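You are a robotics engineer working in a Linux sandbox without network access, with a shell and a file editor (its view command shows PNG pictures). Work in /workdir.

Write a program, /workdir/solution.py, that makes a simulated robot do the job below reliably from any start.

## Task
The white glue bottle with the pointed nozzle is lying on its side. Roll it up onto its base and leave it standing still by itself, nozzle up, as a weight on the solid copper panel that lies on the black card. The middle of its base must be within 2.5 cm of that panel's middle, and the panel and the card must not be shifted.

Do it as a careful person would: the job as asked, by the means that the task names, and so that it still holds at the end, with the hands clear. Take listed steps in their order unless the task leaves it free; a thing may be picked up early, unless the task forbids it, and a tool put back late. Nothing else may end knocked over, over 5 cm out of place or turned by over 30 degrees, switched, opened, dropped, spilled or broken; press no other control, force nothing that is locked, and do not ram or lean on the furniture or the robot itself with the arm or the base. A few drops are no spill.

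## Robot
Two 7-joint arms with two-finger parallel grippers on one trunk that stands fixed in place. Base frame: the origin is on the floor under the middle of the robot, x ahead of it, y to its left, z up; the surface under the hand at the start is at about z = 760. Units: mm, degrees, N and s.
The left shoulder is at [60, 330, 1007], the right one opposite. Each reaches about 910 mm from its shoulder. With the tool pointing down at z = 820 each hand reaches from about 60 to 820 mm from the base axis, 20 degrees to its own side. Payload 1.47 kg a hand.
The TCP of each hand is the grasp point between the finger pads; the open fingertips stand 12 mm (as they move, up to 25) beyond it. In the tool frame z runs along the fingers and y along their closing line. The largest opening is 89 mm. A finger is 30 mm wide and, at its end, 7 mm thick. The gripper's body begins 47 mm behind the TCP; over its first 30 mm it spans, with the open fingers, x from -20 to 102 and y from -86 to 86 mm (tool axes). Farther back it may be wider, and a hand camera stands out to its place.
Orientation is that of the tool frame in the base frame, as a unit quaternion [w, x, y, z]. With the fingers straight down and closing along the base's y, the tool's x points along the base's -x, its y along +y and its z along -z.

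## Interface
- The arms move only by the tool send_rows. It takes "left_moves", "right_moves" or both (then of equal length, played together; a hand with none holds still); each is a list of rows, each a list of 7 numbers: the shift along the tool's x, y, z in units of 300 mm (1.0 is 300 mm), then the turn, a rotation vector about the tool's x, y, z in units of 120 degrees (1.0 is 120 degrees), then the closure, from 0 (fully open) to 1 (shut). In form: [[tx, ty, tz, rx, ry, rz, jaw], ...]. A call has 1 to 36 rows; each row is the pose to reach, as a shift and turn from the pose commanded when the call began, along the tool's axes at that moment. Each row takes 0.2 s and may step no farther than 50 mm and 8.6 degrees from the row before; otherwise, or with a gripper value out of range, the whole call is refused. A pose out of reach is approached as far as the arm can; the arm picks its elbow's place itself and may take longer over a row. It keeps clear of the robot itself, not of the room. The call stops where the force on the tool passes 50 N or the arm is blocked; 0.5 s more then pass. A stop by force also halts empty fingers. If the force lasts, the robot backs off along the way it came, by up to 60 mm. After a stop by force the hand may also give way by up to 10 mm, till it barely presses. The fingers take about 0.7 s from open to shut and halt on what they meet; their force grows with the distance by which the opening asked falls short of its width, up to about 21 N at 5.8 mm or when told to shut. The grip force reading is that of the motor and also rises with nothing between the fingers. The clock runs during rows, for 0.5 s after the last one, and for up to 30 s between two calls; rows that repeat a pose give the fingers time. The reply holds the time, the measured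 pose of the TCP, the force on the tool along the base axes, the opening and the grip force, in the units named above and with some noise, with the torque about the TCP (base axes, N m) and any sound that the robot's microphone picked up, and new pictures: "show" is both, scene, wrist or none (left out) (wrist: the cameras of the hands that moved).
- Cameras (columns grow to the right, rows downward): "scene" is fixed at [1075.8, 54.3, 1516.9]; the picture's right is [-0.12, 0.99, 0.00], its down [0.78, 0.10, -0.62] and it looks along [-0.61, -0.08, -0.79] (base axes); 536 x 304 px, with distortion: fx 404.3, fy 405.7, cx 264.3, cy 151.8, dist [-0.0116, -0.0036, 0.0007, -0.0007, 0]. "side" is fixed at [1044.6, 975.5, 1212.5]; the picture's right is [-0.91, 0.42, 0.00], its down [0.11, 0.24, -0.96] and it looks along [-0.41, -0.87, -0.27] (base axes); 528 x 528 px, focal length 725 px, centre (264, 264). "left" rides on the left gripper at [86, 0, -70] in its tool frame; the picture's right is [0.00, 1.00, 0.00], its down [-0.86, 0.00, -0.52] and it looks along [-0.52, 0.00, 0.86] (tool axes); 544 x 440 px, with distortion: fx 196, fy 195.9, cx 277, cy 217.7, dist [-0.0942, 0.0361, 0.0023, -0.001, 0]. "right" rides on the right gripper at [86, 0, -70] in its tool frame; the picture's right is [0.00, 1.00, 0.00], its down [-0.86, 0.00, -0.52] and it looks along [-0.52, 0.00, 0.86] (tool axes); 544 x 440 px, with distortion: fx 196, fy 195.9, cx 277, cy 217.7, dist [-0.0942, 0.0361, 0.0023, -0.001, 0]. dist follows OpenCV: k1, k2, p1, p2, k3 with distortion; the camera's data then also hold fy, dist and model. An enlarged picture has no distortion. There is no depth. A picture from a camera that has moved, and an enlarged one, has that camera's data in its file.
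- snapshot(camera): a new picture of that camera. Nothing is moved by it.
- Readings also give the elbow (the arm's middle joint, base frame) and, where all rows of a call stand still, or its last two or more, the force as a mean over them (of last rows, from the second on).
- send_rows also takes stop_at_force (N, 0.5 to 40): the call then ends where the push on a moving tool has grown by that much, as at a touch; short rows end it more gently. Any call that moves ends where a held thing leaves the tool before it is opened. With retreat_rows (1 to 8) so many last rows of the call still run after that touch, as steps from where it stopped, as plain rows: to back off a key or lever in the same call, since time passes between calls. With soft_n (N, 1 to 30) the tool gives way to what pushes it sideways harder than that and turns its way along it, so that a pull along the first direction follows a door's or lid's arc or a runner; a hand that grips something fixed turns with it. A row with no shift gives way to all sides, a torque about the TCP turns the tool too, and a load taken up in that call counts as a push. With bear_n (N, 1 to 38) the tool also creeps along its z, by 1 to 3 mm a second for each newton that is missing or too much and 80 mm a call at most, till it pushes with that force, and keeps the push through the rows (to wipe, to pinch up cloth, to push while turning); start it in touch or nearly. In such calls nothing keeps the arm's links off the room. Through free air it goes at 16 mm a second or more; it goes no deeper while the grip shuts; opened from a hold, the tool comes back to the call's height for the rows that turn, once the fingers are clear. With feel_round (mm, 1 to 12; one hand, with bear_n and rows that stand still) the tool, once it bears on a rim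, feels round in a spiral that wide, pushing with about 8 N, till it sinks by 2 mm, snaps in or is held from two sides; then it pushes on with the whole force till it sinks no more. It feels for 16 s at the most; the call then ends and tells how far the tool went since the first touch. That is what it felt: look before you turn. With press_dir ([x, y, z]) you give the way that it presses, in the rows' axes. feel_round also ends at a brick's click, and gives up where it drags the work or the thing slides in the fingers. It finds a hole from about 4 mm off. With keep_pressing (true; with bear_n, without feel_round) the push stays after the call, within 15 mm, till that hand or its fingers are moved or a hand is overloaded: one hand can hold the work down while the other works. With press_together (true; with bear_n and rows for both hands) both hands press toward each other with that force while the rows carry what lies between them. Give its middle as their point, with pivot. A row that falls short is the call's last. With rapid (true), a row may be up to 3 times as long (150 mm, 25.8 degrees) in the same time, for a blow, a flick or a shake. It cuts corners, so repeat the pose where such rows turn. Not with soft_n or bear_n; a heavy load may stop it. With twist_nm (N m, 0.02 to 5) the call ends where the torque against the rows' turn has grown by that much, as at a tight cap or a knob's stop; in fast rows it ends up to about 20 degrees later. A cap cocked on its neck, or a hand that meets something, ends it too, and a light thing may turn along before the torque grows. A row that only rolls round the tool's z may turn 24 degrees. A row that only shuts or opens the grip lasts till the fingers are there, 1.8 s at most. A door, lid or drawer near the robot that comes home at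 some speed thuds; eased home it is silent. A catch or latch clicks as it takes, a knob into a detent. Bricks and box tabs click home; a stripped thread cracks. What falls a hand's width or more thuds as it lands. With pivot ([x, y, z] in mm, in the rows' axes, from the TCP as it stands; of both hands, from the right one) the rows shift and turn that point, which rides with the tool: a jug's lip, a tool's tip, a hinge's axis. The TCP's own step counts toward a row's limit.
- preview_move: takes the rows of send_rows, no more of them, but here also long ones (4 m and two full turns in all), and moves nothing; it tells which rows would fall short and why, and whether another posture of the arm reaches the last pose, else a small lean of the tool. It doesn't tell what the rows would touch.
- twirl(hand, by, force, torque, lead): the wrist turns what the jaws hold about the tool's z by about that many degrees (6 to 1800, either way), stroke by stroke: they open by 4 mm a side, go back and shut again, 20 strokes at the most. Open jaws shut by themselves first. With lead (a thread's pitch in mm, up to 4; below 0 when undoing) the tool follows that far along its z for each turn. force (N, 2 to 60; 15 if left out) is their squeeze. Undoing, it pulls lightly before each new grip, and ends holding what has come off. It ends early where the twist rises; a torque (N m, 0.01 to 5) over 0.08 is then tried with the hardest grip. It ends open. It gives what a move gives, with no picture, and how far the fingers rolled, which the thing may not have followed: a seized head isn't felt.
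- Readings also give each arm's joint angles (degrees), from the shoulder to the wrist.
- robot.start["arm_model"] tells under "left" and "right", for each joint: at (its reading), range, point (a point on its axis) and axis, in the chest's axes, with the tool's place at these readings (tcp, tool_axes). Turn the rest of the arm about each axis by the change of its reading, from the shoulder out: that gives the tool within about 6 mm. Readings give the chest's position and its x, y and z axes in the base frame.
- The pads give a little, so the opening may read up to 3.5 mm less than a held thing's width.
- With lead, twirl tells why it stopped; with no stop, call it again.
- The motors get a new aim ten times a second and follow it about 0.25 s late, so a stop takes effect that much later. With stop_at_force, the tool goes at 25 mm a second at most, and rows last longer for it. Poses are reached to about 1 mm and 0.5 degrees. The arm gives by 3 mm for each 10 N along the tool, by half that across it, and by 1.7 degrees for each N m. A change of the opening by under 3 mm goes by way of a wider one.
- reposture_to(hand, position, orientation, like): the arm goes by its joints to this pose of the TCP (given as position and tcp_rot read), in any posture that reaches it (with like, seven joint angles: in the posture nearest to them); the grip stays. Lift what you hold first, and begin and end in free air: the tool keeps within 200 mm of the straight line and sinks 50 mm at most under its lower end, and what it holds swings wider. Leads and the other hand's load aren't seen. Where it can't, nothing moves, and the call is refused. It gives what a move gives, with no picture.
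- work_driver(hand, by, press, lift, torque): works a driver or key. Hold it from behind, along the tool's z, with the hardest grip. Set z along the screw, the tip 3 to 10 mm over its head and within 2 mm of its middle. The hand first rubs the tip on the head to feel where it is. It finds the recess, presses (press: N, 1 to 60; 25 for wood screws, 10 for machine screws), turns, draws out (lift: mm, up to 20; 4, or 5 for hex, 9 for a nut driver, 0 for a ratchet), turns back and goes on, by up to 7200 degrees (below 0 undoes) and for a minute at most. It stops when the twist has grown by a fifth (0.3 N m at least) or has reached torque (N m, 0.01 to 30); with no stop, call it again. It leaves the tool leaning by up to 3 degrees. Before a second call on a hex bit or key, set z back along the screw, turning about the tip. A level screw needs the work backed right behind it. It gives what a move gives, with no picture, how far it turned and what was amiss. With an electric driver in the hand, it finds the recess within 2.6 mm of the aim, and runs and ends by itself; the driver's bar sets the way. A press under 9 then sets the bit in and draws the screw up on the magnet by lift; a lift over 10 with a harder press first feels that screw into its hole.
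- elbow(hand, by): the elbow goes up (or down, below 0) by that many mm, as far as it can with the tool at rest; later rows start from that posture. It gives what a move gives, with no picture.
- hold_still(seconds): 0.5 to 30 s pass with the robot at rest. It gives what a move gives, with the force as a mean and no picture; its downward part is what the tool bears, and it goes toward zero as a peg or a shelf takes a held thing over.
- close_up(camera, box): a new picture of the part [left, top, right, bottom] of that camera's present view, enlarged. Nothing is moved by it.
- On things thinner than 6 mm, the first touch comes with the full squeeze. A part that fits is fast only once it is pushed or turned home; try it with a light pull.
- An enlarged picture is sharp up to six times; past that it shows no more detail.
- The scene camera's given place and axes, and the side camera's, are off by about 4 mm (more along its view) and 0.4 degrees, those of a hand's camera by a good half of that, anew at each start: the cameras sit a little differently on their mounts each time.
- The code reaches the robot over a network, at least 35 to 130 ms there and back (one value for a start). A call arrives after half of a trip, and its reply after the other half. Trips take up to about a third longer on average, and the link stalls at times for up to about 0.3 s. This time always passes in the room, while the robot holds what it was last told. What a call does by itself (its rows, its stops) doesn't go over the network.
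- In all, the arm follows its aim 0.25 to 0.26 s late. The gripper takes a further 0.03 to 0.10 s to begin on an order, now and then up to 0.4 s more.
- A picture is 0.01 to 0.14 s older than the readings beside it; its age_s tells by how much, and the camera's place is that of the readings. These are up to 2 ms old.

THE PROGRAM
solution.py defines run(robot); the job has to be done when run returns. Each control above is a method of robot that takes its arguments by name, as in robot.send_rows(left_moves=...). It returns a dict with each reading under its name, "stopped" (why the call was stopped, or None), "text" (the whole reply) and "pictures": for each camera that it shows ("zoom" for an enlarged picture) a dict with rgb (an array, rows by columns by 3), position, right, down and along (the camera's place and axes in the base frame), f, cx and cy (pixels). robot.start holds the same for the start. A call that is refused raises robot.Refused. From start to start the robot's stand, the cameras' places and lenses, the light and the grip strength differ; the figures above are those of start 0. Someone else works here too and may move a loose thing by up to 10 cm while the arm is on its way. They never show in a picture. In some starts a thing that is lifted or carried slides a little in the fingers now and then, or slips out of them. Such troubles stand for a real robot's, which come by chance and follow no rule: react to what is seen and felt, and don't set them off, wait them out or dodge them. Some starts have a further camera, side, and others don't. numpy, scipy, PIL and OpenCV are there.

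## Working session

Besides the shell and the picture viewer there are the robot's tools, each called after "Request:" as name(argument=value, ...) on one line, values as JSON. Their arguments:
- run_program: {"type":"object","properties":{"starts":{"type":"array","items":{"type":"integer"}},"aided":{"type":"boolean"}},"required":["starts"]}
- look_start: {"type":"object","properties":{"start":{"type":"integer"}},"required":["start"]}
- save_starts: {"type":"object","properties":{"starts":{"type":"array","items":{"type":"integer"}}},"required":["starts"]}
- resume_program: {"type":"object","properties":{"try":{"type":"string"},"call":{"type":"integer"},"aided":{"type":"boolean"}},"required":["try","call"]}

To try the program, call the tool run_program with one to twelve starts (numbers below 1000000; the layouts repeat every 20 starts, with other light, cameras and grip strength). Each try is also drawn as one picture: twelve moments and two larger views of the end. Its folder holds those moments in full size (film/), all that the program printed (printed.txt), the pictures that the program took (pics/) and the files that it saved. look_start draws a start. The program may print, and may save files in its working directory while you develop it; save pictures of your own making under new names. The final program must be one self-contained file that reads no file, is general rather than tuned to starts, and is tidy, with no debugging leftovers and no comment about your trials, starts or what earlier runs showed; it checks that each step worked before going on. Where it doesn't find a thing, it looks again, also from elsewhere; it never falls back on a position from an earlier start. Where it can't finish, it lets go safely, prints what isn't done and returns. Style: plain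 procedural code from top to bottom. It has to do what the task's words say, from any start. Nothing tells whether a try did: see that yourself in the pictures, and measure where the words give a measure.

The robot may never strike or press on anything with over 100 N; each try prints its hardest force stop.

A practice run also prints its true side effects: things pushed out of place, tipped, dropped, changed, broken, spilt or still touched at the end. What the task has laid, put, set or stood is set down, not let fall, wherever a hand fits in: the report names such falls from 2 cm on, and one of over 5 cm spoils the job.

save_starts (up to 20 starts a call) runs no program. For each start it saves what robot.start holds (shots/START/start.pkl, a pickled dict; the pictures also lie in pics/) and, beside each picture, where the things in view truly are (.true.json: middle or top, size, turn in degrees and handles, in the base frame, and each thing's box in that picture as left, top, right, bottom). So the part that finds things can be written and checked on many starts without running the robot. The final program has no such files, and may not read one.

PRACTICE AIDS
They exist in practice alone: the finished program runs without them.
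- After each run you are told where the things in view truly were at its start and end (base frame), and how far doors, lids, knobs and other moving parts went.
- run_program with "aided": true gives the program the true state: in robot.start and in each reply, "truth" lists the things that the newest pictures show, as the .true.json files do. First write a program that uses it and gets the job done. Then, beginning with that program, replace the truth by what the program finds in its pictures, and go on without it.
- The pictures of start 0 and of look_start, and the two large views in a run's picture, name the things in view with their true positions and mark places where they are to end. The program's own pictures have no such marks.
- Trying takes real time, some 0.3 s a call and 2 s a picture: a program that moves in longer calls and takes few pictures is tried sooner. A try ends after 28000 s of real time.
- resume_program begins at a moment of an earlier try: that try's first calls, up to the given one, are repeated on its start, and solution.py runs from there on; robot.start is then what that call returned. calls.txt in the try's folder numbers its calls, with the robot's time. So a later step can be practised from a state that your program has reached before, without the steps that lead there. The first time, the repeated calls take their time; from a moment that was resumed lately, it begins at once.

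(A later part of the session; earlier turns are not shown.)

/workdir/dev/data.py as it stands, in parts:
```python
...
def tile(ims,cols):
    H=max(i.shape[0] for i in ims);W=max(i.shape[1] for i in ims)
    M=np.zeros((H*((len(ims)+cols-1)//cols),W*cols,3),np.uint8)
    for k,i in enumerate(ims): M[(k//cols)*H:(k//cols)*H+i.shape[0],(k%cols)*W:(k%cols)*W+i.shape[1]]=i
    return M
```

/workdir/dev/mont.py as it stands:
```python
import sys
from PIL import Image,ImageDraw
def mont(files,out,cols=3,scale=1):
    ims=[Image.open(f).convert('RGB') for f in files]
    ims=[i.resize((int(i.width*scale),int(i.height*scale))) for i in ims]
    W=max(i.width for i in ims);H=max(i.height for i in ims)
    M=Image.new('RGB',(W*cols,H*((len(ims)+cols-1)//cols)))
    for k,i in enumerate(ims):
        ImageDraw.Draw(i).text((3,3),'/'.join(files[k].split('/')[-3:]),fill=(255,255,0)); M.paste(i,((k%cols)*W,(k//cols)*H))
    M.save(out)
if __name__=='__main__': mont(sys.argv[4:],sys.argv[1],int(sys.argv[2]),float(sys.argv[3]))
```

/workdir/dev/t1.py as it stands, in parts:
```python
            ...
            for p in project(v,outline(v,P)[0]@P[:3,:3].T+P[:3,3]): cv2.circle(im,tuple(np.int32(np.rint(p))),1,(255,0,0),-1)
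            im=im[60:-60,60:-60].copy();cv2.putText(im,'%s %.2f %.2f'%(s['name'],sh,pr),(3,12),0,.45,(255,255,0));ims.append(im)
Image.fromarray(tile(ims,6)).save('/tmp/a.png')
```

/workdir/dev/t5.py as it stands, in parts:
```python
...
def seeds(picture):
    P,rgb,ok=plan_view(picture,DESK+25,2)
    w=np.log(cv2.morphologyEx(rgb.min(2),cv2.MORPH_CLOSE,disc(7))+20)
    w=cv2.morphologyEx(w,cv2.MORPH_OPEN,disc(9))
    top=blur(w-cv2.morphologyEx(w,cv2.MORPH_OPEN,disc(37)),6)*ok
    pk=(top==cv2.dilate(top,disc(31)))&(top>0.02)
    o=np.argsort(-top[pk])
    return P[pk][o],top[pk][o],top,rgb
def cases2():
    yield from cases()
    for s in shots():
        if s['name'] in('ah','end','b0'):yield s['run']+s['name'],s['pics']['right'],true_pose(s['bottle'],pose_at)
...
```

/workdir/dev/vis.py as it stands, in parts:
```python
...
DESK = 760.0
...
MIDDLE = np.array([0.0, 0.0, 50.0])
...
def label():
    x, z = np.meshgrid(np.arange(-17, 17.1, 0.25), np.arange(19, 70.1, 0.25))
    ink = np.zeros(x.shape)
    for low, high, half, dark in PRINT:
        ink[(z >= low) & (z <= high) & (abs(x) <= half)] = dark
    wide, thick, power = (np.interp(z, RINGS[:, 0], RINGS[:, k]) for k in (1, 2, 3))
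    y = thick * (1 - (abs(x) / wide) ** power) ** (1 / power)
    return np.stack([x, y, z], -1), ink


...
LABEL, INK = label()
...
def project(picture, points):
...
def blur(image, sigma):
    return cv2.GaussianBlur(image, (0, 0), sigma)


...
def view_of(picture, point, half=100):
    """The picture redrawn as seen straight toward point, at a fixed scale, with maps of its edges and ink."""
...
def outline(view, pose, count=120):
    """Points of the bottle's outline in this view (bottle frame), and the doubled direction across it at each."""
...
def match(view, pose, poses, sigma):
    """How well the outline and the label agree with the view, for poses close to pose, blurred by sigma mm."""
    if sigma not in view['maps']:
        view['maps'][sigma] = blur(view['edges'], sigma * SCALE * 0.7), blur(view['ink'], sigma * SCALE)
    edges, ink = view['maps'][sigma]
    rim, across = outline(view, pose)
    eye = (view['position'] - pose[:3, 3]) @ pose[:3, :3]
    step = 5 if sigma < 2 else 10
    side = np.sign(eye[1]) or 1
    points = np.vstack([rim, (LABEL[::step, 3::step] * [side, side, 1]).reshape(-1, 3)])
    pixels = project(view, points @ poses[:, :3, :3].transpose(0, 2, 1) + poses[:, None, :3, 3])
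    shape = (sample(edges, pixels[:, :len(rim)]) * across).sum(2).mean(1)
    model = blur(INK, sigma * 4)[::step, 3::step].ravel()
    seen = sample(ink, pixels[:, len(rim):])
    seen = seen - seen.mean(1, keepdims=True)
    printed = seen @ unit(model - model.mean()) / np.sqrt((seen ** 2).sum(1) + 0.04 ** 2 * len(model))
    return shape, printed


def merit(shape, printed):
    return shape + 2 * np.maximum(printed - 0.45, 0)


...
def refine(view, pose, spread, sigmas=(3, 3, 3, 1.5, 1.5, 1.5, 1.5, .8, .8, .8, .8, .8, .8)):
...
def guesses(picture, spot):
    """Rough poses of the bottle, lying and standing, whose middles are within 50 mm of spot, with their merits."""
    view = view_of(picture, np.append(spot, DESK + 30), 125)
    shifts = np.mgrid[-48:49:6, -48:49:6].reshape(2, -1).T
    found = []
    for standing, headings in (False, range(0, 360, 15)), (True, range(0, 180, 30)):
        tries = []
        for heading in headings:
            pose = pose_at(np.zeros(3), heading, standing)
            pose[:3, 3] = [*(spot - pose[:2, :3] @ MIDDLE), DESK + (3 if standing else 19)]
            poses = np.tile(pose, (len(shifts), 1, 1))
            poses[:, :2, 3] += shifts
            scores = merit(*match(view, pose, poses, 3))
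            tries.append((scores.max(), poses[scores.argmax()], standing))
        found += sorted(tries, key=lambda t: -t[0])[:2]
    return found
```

View /tmp/a.png

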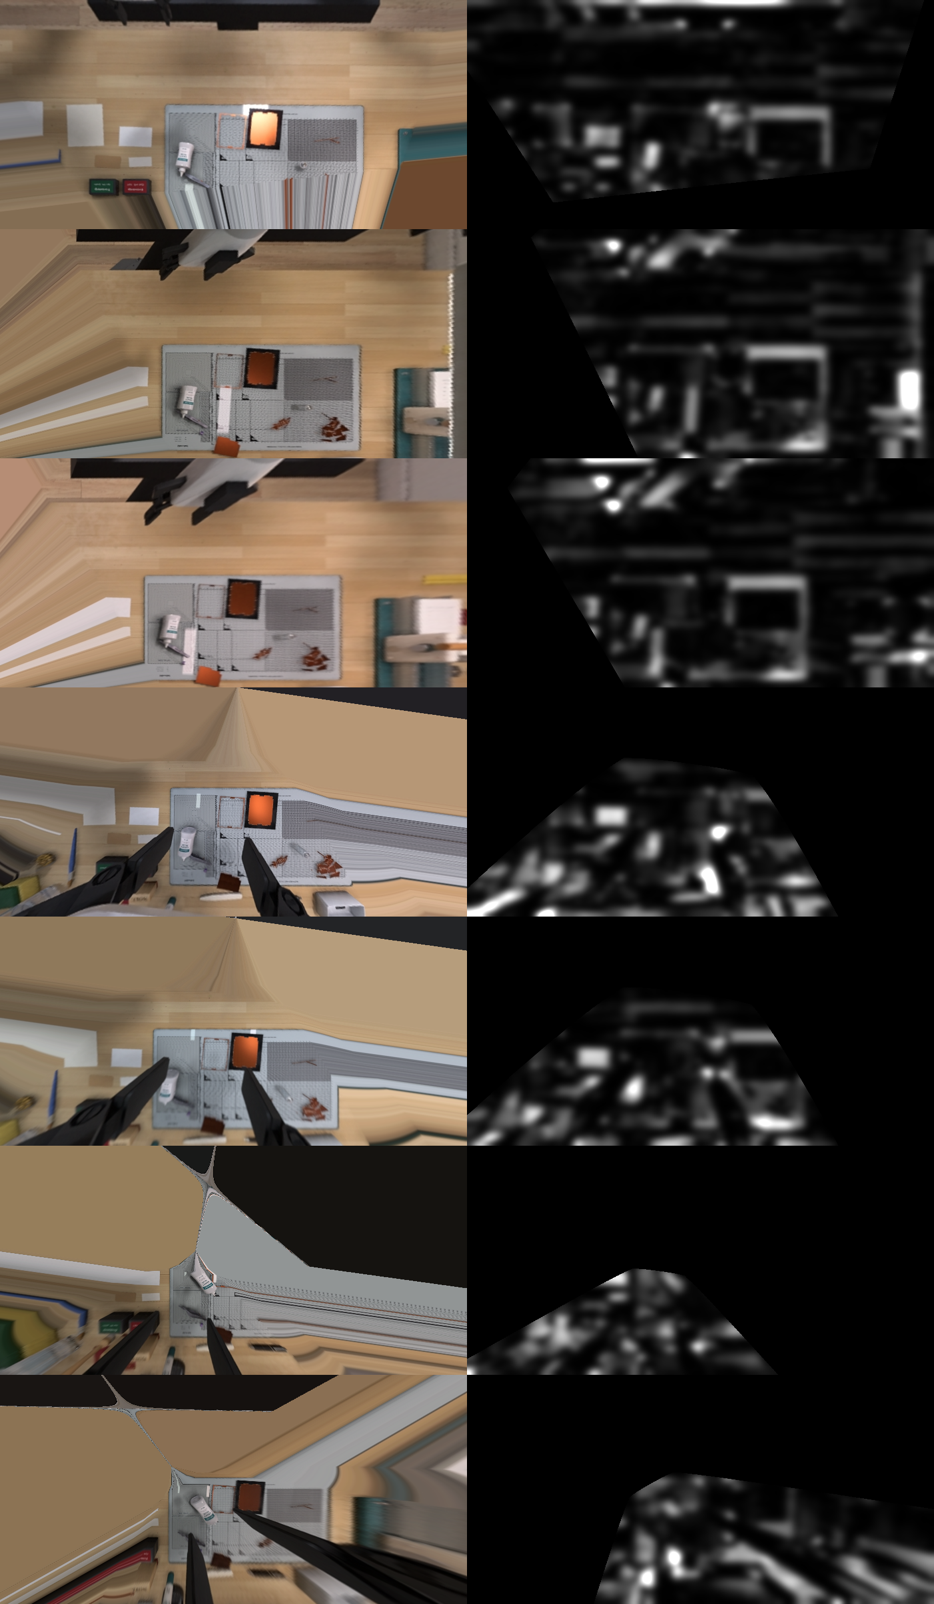

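```bash
cd /workdir/dev; python3 - <<'E'
s=open('vis.py').read()
s=s.replace("    model = blur(INK, sigma * 4)[::step, 3::step].ravel()\n","    model = INK[sigma][::step, 3::step].ravel()\n")
s=s.replace("    return np.stack([x, y, z], -1), ink\n","    return np.stack([x, y, z], -1), {sigma: cv2.GaussianBlur(ink, (0, 0), 4 * sigma) for sigma in (3, 1.5, 0.8)}\n")
s=s.replace("step = 5 if sigma < 2 else 10","step = 5 if sigma < 1 else 7 if sigma < 2 else 14")
s=s.replace("rim, across = outline(view, pose)","rim, across = outline(view, pose, 120 if sigma < 2 else 60)")
s=s.replace("view = view_of(picture, np.append(spot, DESK + 30), 125)","view = view_of(picture, np.append(spot, DESK + 25), 110)")
s=s.replace("np.mgrid[-48:49:6, -48:49:6]","np.mgrid[-30:31:5, -30:31:5]")
s=s.replace("    return found\n","    return view, found\n")
open('vis.py','w').write(s)
E
cat > t6.py <<'E'
from vis import *;from data import *;from t5 import seeds,cases2;import time,sys
cv2.setNumThreads(1)
for name,pic,T in list(cases2())[int(sys.argv[1])::6]:
    t=time.time();S=seeds(pic)[0];M=T[:3,:3]@MIDDLE+T[:3,3]
    G=[]
    for sp in S[:22]:
        v,f=guesses(pic,sp[:2]);G+=[(*g,v) for g in f]
    G.sort(key=lambda g:-g[0]);t1=time.time()-t
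    out=[]
    for k,(sc,P,st,v) in enumerate(G[:10]):
        P,sh,pr=refine(v,P,[5,5,3,0,0,20] if st else [5,3,5,0,8,0])
        ok=np.linalg.norm(P[:3,:3]@MIDDLE+P[:3,3]-M)<20 and P[:3,2]@T[:3,2]>.9
        near=np.linalg.norm(P[:3,:3]@MIDDLE+P[:3,3]-M)<60
        out.append((merit(sh,pr),'%s%d:%.2f/%.2f'%('*' if ok else '~' if near else '',k,sh,pr)))
    print(name,'%.1f %.1f'%(t1,time.time()-t),' '.join(o[1] for o in sorted(out)[::-1][:6]),flush=True)
E
export OMP_NUM_THREADS=1 OPENBLAS_NUM_THREADS=1; python3 t6.py 0 > /tmp/o0 & python3 t6.py 1 > /tmp/o1; wait; cat /tmp/o0 /tmp/o1
```

```text
scene0 5.6 9.0 *2:0.80/0.90 *0:0.80/0.90 4:0.15/0.81 3:0.15/0.81 1:0.15/0.81 6:-0.00/0.84
scene6 5.8 8.5 *1:0.73/0.93 *0:0.72/0.93 8:0.11/0.70 2:0.01/0.76 3:0.00/0.76 ~5:0.24/0.62
scene12 5.5 8.6 *0:0.74/0.92 *1:0.74/0.92 5:0.07/0.79 4:0.01/0.79 2:-0.00/0.79 8:0.05/0.77
scene18 5.0 8.1 *0:0.76/0.92 *1:0.76/0.92 3:0.12/0.81 2:0.12/0.81 6:0.07/0.79 5:0.03/0.80
003_start2 4.6 7.2 *0:0.69/0.86 *3:0.69/0.86 5:0.31/0.79 1:0.31/0.79 8:0.23/0.75 9:0.24/0.73
003_start1ah 4.6 7.5 *6:0.81/0.91 *2:0.81/0.91 3:0.37/0.68 0:0.36/0.68 7:0.41/0.63 4:0.28/0.70
003_start19ah 4.9 7.6 *3:0.84/0.93 *6:0.84/0.93 0:0.39/0.70 1:0.43/0.67 4:0.30/0.67 2:0.30/0.67
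003_start2b0 4.7 7.5 *7:0.93/0.91 *2:0.93/0.91 9:0.16/0.81 0:0.45/0.61 1:0.44/0.61 6:0.29/0.65
scene1 5.8 9.0 *0:0.82/0.90 *1:0.82/0.90 5:0.02/0.82 2:0.03/0.82 9:0.05/0.79 6:0.05/0.79
scene7 5.3 8.7 *1:0.64/0.87 *0:0.64/0.87 8:0.15/0.71 6:0.02/0.77 3:0.20/0.67 5:0.17/0.67
scene13 5.7 8.9 *0:0.72/0.88 *1:0.72/0.88 3:0.04/0.77 7:-0.04/0.72 8:-0.05/0.73 2:0.33/0.50
scene19 5.5 8.3 *0:0.83/0.87 *1:0.82/0.87 3:0.05/0.82 5:0.77/0.22 9:0.77/0.23 6:-0.06/0.83
003_start3 4.9 7.8 *2:0.83/0.90 *0:0.83/0.90 1:0.15/0.81 4:0.14/0.81 3:0.13/0.79 8:0.30/0.64
003_start16ah 4.7 7.5 *8:0.66/0.96 *3:0.65/0.96 0:0.37/0.76 1:0.31/0.73 2:0.35/0.66 7:0.34/0.66
003_start19ah 4.8 7.5 *7:0.83/0.92 *3:0.83/0.92 8:0.20/0.78 0:0.36/0.70 2:0.37/0.68 1:0.33/0.68
003_start2end 5.0 7.7 *0:0.72/0.94 *1:0.72/0.94 ~3:0.31/0.83 4:0.46/0.69 2:0.45/0.69 ~5:0.50/0.64
```

```bash
cd /workdir/dev; sed -i 's/    return shape + 2 \* np.maximum(printed - 0.45, 0)/    return shape * (1 + 2 * np.maximum(printed - 0.5, 0))/' vis.py
cat > t6.py <<'E'
from vis import *;from data import *;from t5 import seeds,cases2;import time,sys
from PIL import Image
cv2.setNumThreads(1)
ims=[]
for name,pic,T in list(cases2())[int(sys.argv[1])::2]:
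    t=time.time();S=seeds(pic)[0];M=T[:3,:3]@MIDDLE+T[:3,3]
    G=[]
    for sp in S[:22]:
        v,f=guesses(pic,sp[:2]);G+=[(*g,v) for g in f]
    G.sort(key=lambda g:-g[0]);t1=time.time()-t
    out=[]
    for k,(sc,P,st,v) in enumerate(G[:8]):
        P,sh,pr=refine(v,P,[5,5,3,0,0,20] if st else [5,3,5,0,8,0])
        ok=np.linalg.norm(P[:3,:3]@MIDDLE+P[:3,3]-M)<20 and P[:3,2]@T[:3,2]>.9
        near=np.linalg.norm(P[:3,:3]@MIDDLE+P[:3,3]-M)<60
        out.append((merit(sh,pr),'%s%d(%.2f):%.2f/%.2f'%('*' if ok else '~' if near else '',k,sc,sh,pr)))
        if not ok and merit(sh,pr)>.58:
            im=np.clip(v['rgb'],0,255).astype(np.uint8).copy()
            for p in project(v,outline(v,P)[0]@P[:3,:3].T+P[:3,3]): cv2.circle(im,tuple(np.int32(np.rint(p))),1,(255,0,0),-1)
            cv2.putText(im,'%s %.2f %.2f'%(name,sh,pr),(3,22),0,.8,(255,255,0));ims.append(im[::2,::2])
    print(name,'%.1f %.1f'%(t1,time.time()-t),' '.join(o[1] for o in sorted(out)[::-1][:4]),flush=True)
Image.fromarray(tile(ims,7)).save('/tmp/a%s.png'%sys.argv[1])
E
export OMP_NUM_THREADS=1 OPENBLAS_NUM_THREADS=1; python3 t6.py 0 > /tmp/o0 & python3 t6.py 1 > /tmp/o1; wait; cat /tmp/o0 /tmp/o1; python3 mont.py /tmp/m.png 1 1 /tmp/a0.png /tmp/a1.png
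```

```text
scene0 4.8 7.0 *0(0.57):0.81/0.90 *1(0.49):0.81/0.90 3(0.45):0.54/0.34 2(0.45):0.51/-0.03
scene2 4.5 6.5 *2(0.51):0.74/0.91 *0(0.70):0.73/0.91 4(0.48):0.59/0.04 5(0.44):0.59/0.03
scene4 4.5 6.5 *1(0.54):0.71/0.86 *0(0.58):0.71/0.86 4(0.45):0.57/-0.00 3(0.46):0.56/-0.01
scene6 4.4 6.5 *0(0.56):0.73/0.93 3(0.39):0.53/-0.07 2(0.40):0.50/-0.02 7(0.37):0.50/-0.05
scene8 4.4 6.4 *6(0.41):0.74/0.89 *0(0.52):0.74/0.89 3(0.44):0.59/-0.12 4(0.43):0.58/0.02
scene10 4.4 6.5 *4(0.49):0.70/0.90 *0(0.66):0.70/0.90 5(0.48):0.57/-0.07 2(0.51):0.56/-0.00
scene12 4.5 6.6 *3(0.46):0.75/0.92 *0(0.70):0.75/0.92 1(0.51):0.58/-0.01 2(0.46):0.55/0.01
scene14 4.4 6.5 *1(0.50):0.78/0.91 *0(0.52):0.78/0.91 2(0.47):0.44/0.65 3(0.46):0.44/0.65
scene16 4.7 6.9 *0(0.49):0.70/0.87 5(0.40):0.53/-0.04 2(0.45):0.53/-0.08 3(0.44):0.50/-0.01
scene18 4.5 6.6 *0(0.56):0.76/0.92 *3(0.51):0.76/0.92 2(0.52):0.54/0.01 4(0.48):0.53/0.23
003_start0 4.5 6.6 *0(0.63):0.85/0.92 1(0.45):0.56/0.12 6(0.41):0.55/0.01 7(0.40):0.48/-0.07
003_start16 4.4 6.4 *0(0.64):0.71/0.87 1(0.46):0.57/-0.01 3(0.44):0.38/0.72 2(0.44):0.55/-0.06
003_start2 4.4 6.5 *0(0.60):0.71/0.86 5(0.42):0.52/-0.23 2(0.44):0.52/-0.23 4(0.42):0.34/0.74
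003_start0ah 4.8 7.0 *6(0.44):0.80/0.92 1(0.52):0.62/-0.02 0(0.52):0.61/0.06 7(0.44):0.50/0.04
003_start0end 4.5 6.6 *0(0.82):0.78/0.95 *1(0.73):0.77/0.95 5(0.54):0.42/0.66 4(0.55):0.42/0.66
003_start1ah 4.4 6.4 0(0.60):0.65/0.62 1(0.59):0.66/0.11 7(0.53):0.60/-0.25 2(0.58):0.44/0.62
003_start16ah 4.4 6.4 1(0.62):0.48/0.62 0(0.63):0.48/0.58 2(0.59):0.44/0.61 3(0.56):0.44/0.61
003_start16end 4.5 6.4 *0(0.90):0.76/0.95 *1(0.82):0.77/0.94 4(0.48):0.44/0.64 2(0.59):0.45/0.62
003_start19ah 4.4 6.2 *5(0.52):0.84/0.93 2(0.59):0.65/0.62 3(0.59):0.62/-0.05 1(0.60):0.43/0.66
003_start19b0 4.2 6.0 *0(0.81):0.94/0.92 1(0.59):0.52/0.64 2(0.57):0.52/0.63 3(0.51):0.63/-0.00
003_start2ah 4.4 6.1 5(0.52):0.61/-0.24 3(0.53):0.59/-0.12 2(0.53):0.39/0.73 0(0.56):0.39/0.73
003_start2b0 4.1 5.9 *5(0.49):0.93/0.90 3(0.50):0.69/-0.30 4(0.49):0.57/0.04 1(0.57):0.48/0.59
003_start3ah 4.4 6.2 *0(0.51):0.71/0.96 3(0.43):0.55/0.12 2(0.43):0.51/-0.07 1(0.46):0.39/0.56
003_start3b0 4.2 6.2 *3(0.56):0.93/0.92 2(0.56):0.65/0.02 6(0.54):0.59/-0.24 4(0.55):0.47/0.61
scene1 4.8 7.0 *1(0.65):0.83/0.90 *0(0.70):0.83/0.90 5(0.42):0.55/0.05 3(0.45):0.55/0.03
scene3 4.4 6.7 *0(0.57):0.80/0.90 *1(0.54):0.79/0.90 4(0.42):0.60/-0.17 2(0.45):0.59/-0.17
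scene5 4.5 6.6 *1(0.54):0.78/0.91 *0(0.54):0.77/0.91 2(0.46):0.58/-0.02 3(0.45):0.55/0.02
scene7 4.5 6.6 *0(0.66):0.64/0.87 1(0.53):0.61/-0.03 4(0.46):0.60/-0.03 2(0.51):0.54/0.00
scene9 4.5 6.5 *1(0.53):0.78/0.90 *0(0.53):0.78/0.90 3(0.33):0.51/-0.07 7(0.31):0.49/-0.16
scene11 4.4 6.5 *1(0.67):0.77/0.86 *0(0.75):0.77/0.86 3(0.45):0.52/-0.20 2(0.52):0.44/0.59
scene13 4.8 6.9 *0(0.67):0.73/0.88 *3(0.47):0.72/0.88 2(0.49):0.57/0.00 7(0.40):0.57/-0.00
scene15 4.5 6.7 *0(0.57):0.69/0.91 2(0.52):0.63/-0.02 1(0.54):0.63/-0.02 3(0.46):0.55/-0.07
scene17 4.7 6.7 *1(0.61):0.76/0.91 *0(0.62):0.76/0.91 4(0.41):0.55/-0.02 5(0.41):0.55/-0.03
scene19 4.7 6.8 *1(0.69):0.83/0.87 *5(0.51):0.83/0.87 0(0.72):0.77/0.22 2(0.64):0.77/0.23
003_start1 4.4 6.5 *0(0.62):0.67/0.81 1(0.44):0.54/-0.01 3(0.43):0.52/0.27 4(0.42):0.51/-0.00
003_start19 4.4 6.4 *0(0.62):0.75/0.88 *3(0.44):0.75/0.88 2(0.45):0.67/-0.37 5(0.43):0.50/-0.26
003_start3 4.4 6.5 *0(0.57):0.84/0.90 1(0.43):0.55/-0.05 3(0.42):0.55/0.20 7(0.40):0.50/0.12
003_start0b0 4.8 6.9 *5(0.48):0.93/0.92 7(0.48):0.58/-0.06 1(0.51):0.54/0.53 2(0.50):0.53/0.54
003_start1ah 4.1 6.0 *7(0.42):0.51/0.94 5(0.46):0.55/0.20 4(0.46):0.54/0.18 2(0.56):0.37/0.70
003_start16ah 4.4 6.5 1(0.57):0.38/0.74 0(0.59):0.38/0.71 7(0.45):0.53/-0.02 4(0.52):0.39/0.62
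003_start16b0 4.4 6.5 *0(0.62):0.94/0.90 1(0.51):0.54/0.33 3(0.46):0.54/0.04 6(0.46):0.53/0.20
003_start19ah 4.5 6.5 *5(0.48):0.66/0.96 7(0.46):0.64/0.26 1(0.52):0.33/0.77 2(0.52):0.35/0.71
003_start19ah 4.4 6.4 7(0.51):0.64/0.57 6(0.52):0.60/0.15 0(0.57):0.42/0.64 1(0.57):0.40/0.65
003_start19end 4.3 6.0 *0(0.88):0.79/0.95 *1(0.85):0.78/0.95 3(0.51):0.41/0.63 2(0.54):0.39/0.63
003_start2ah 4.7 6.6 *6(0.50):0.79/0.90 2(0.58):0.67/-0.04 1(0.58):0.66/-0.06 7(0.49):0.62/0.35
003_start2end 4.2 5.9 *1(0.80):0.74/0.93 *0(0.86):0.74/0.93 ~4(0.62):0.52/0.59 3(0.64):0.47/0.65
003_start3ah 4.4 6.2 *0(0.55):0.79/0.91 1(0.50):0.62/0.11 6(0.45):0.61/-0.13 3(0.49):0.58/0.19
003_start3end 4.2 5.9 *1(0.78):0.77/0.94 *0(0.87):0.76/0.94 2(0.62):0.45/0.63 3(0.61):0.43/0.60
```

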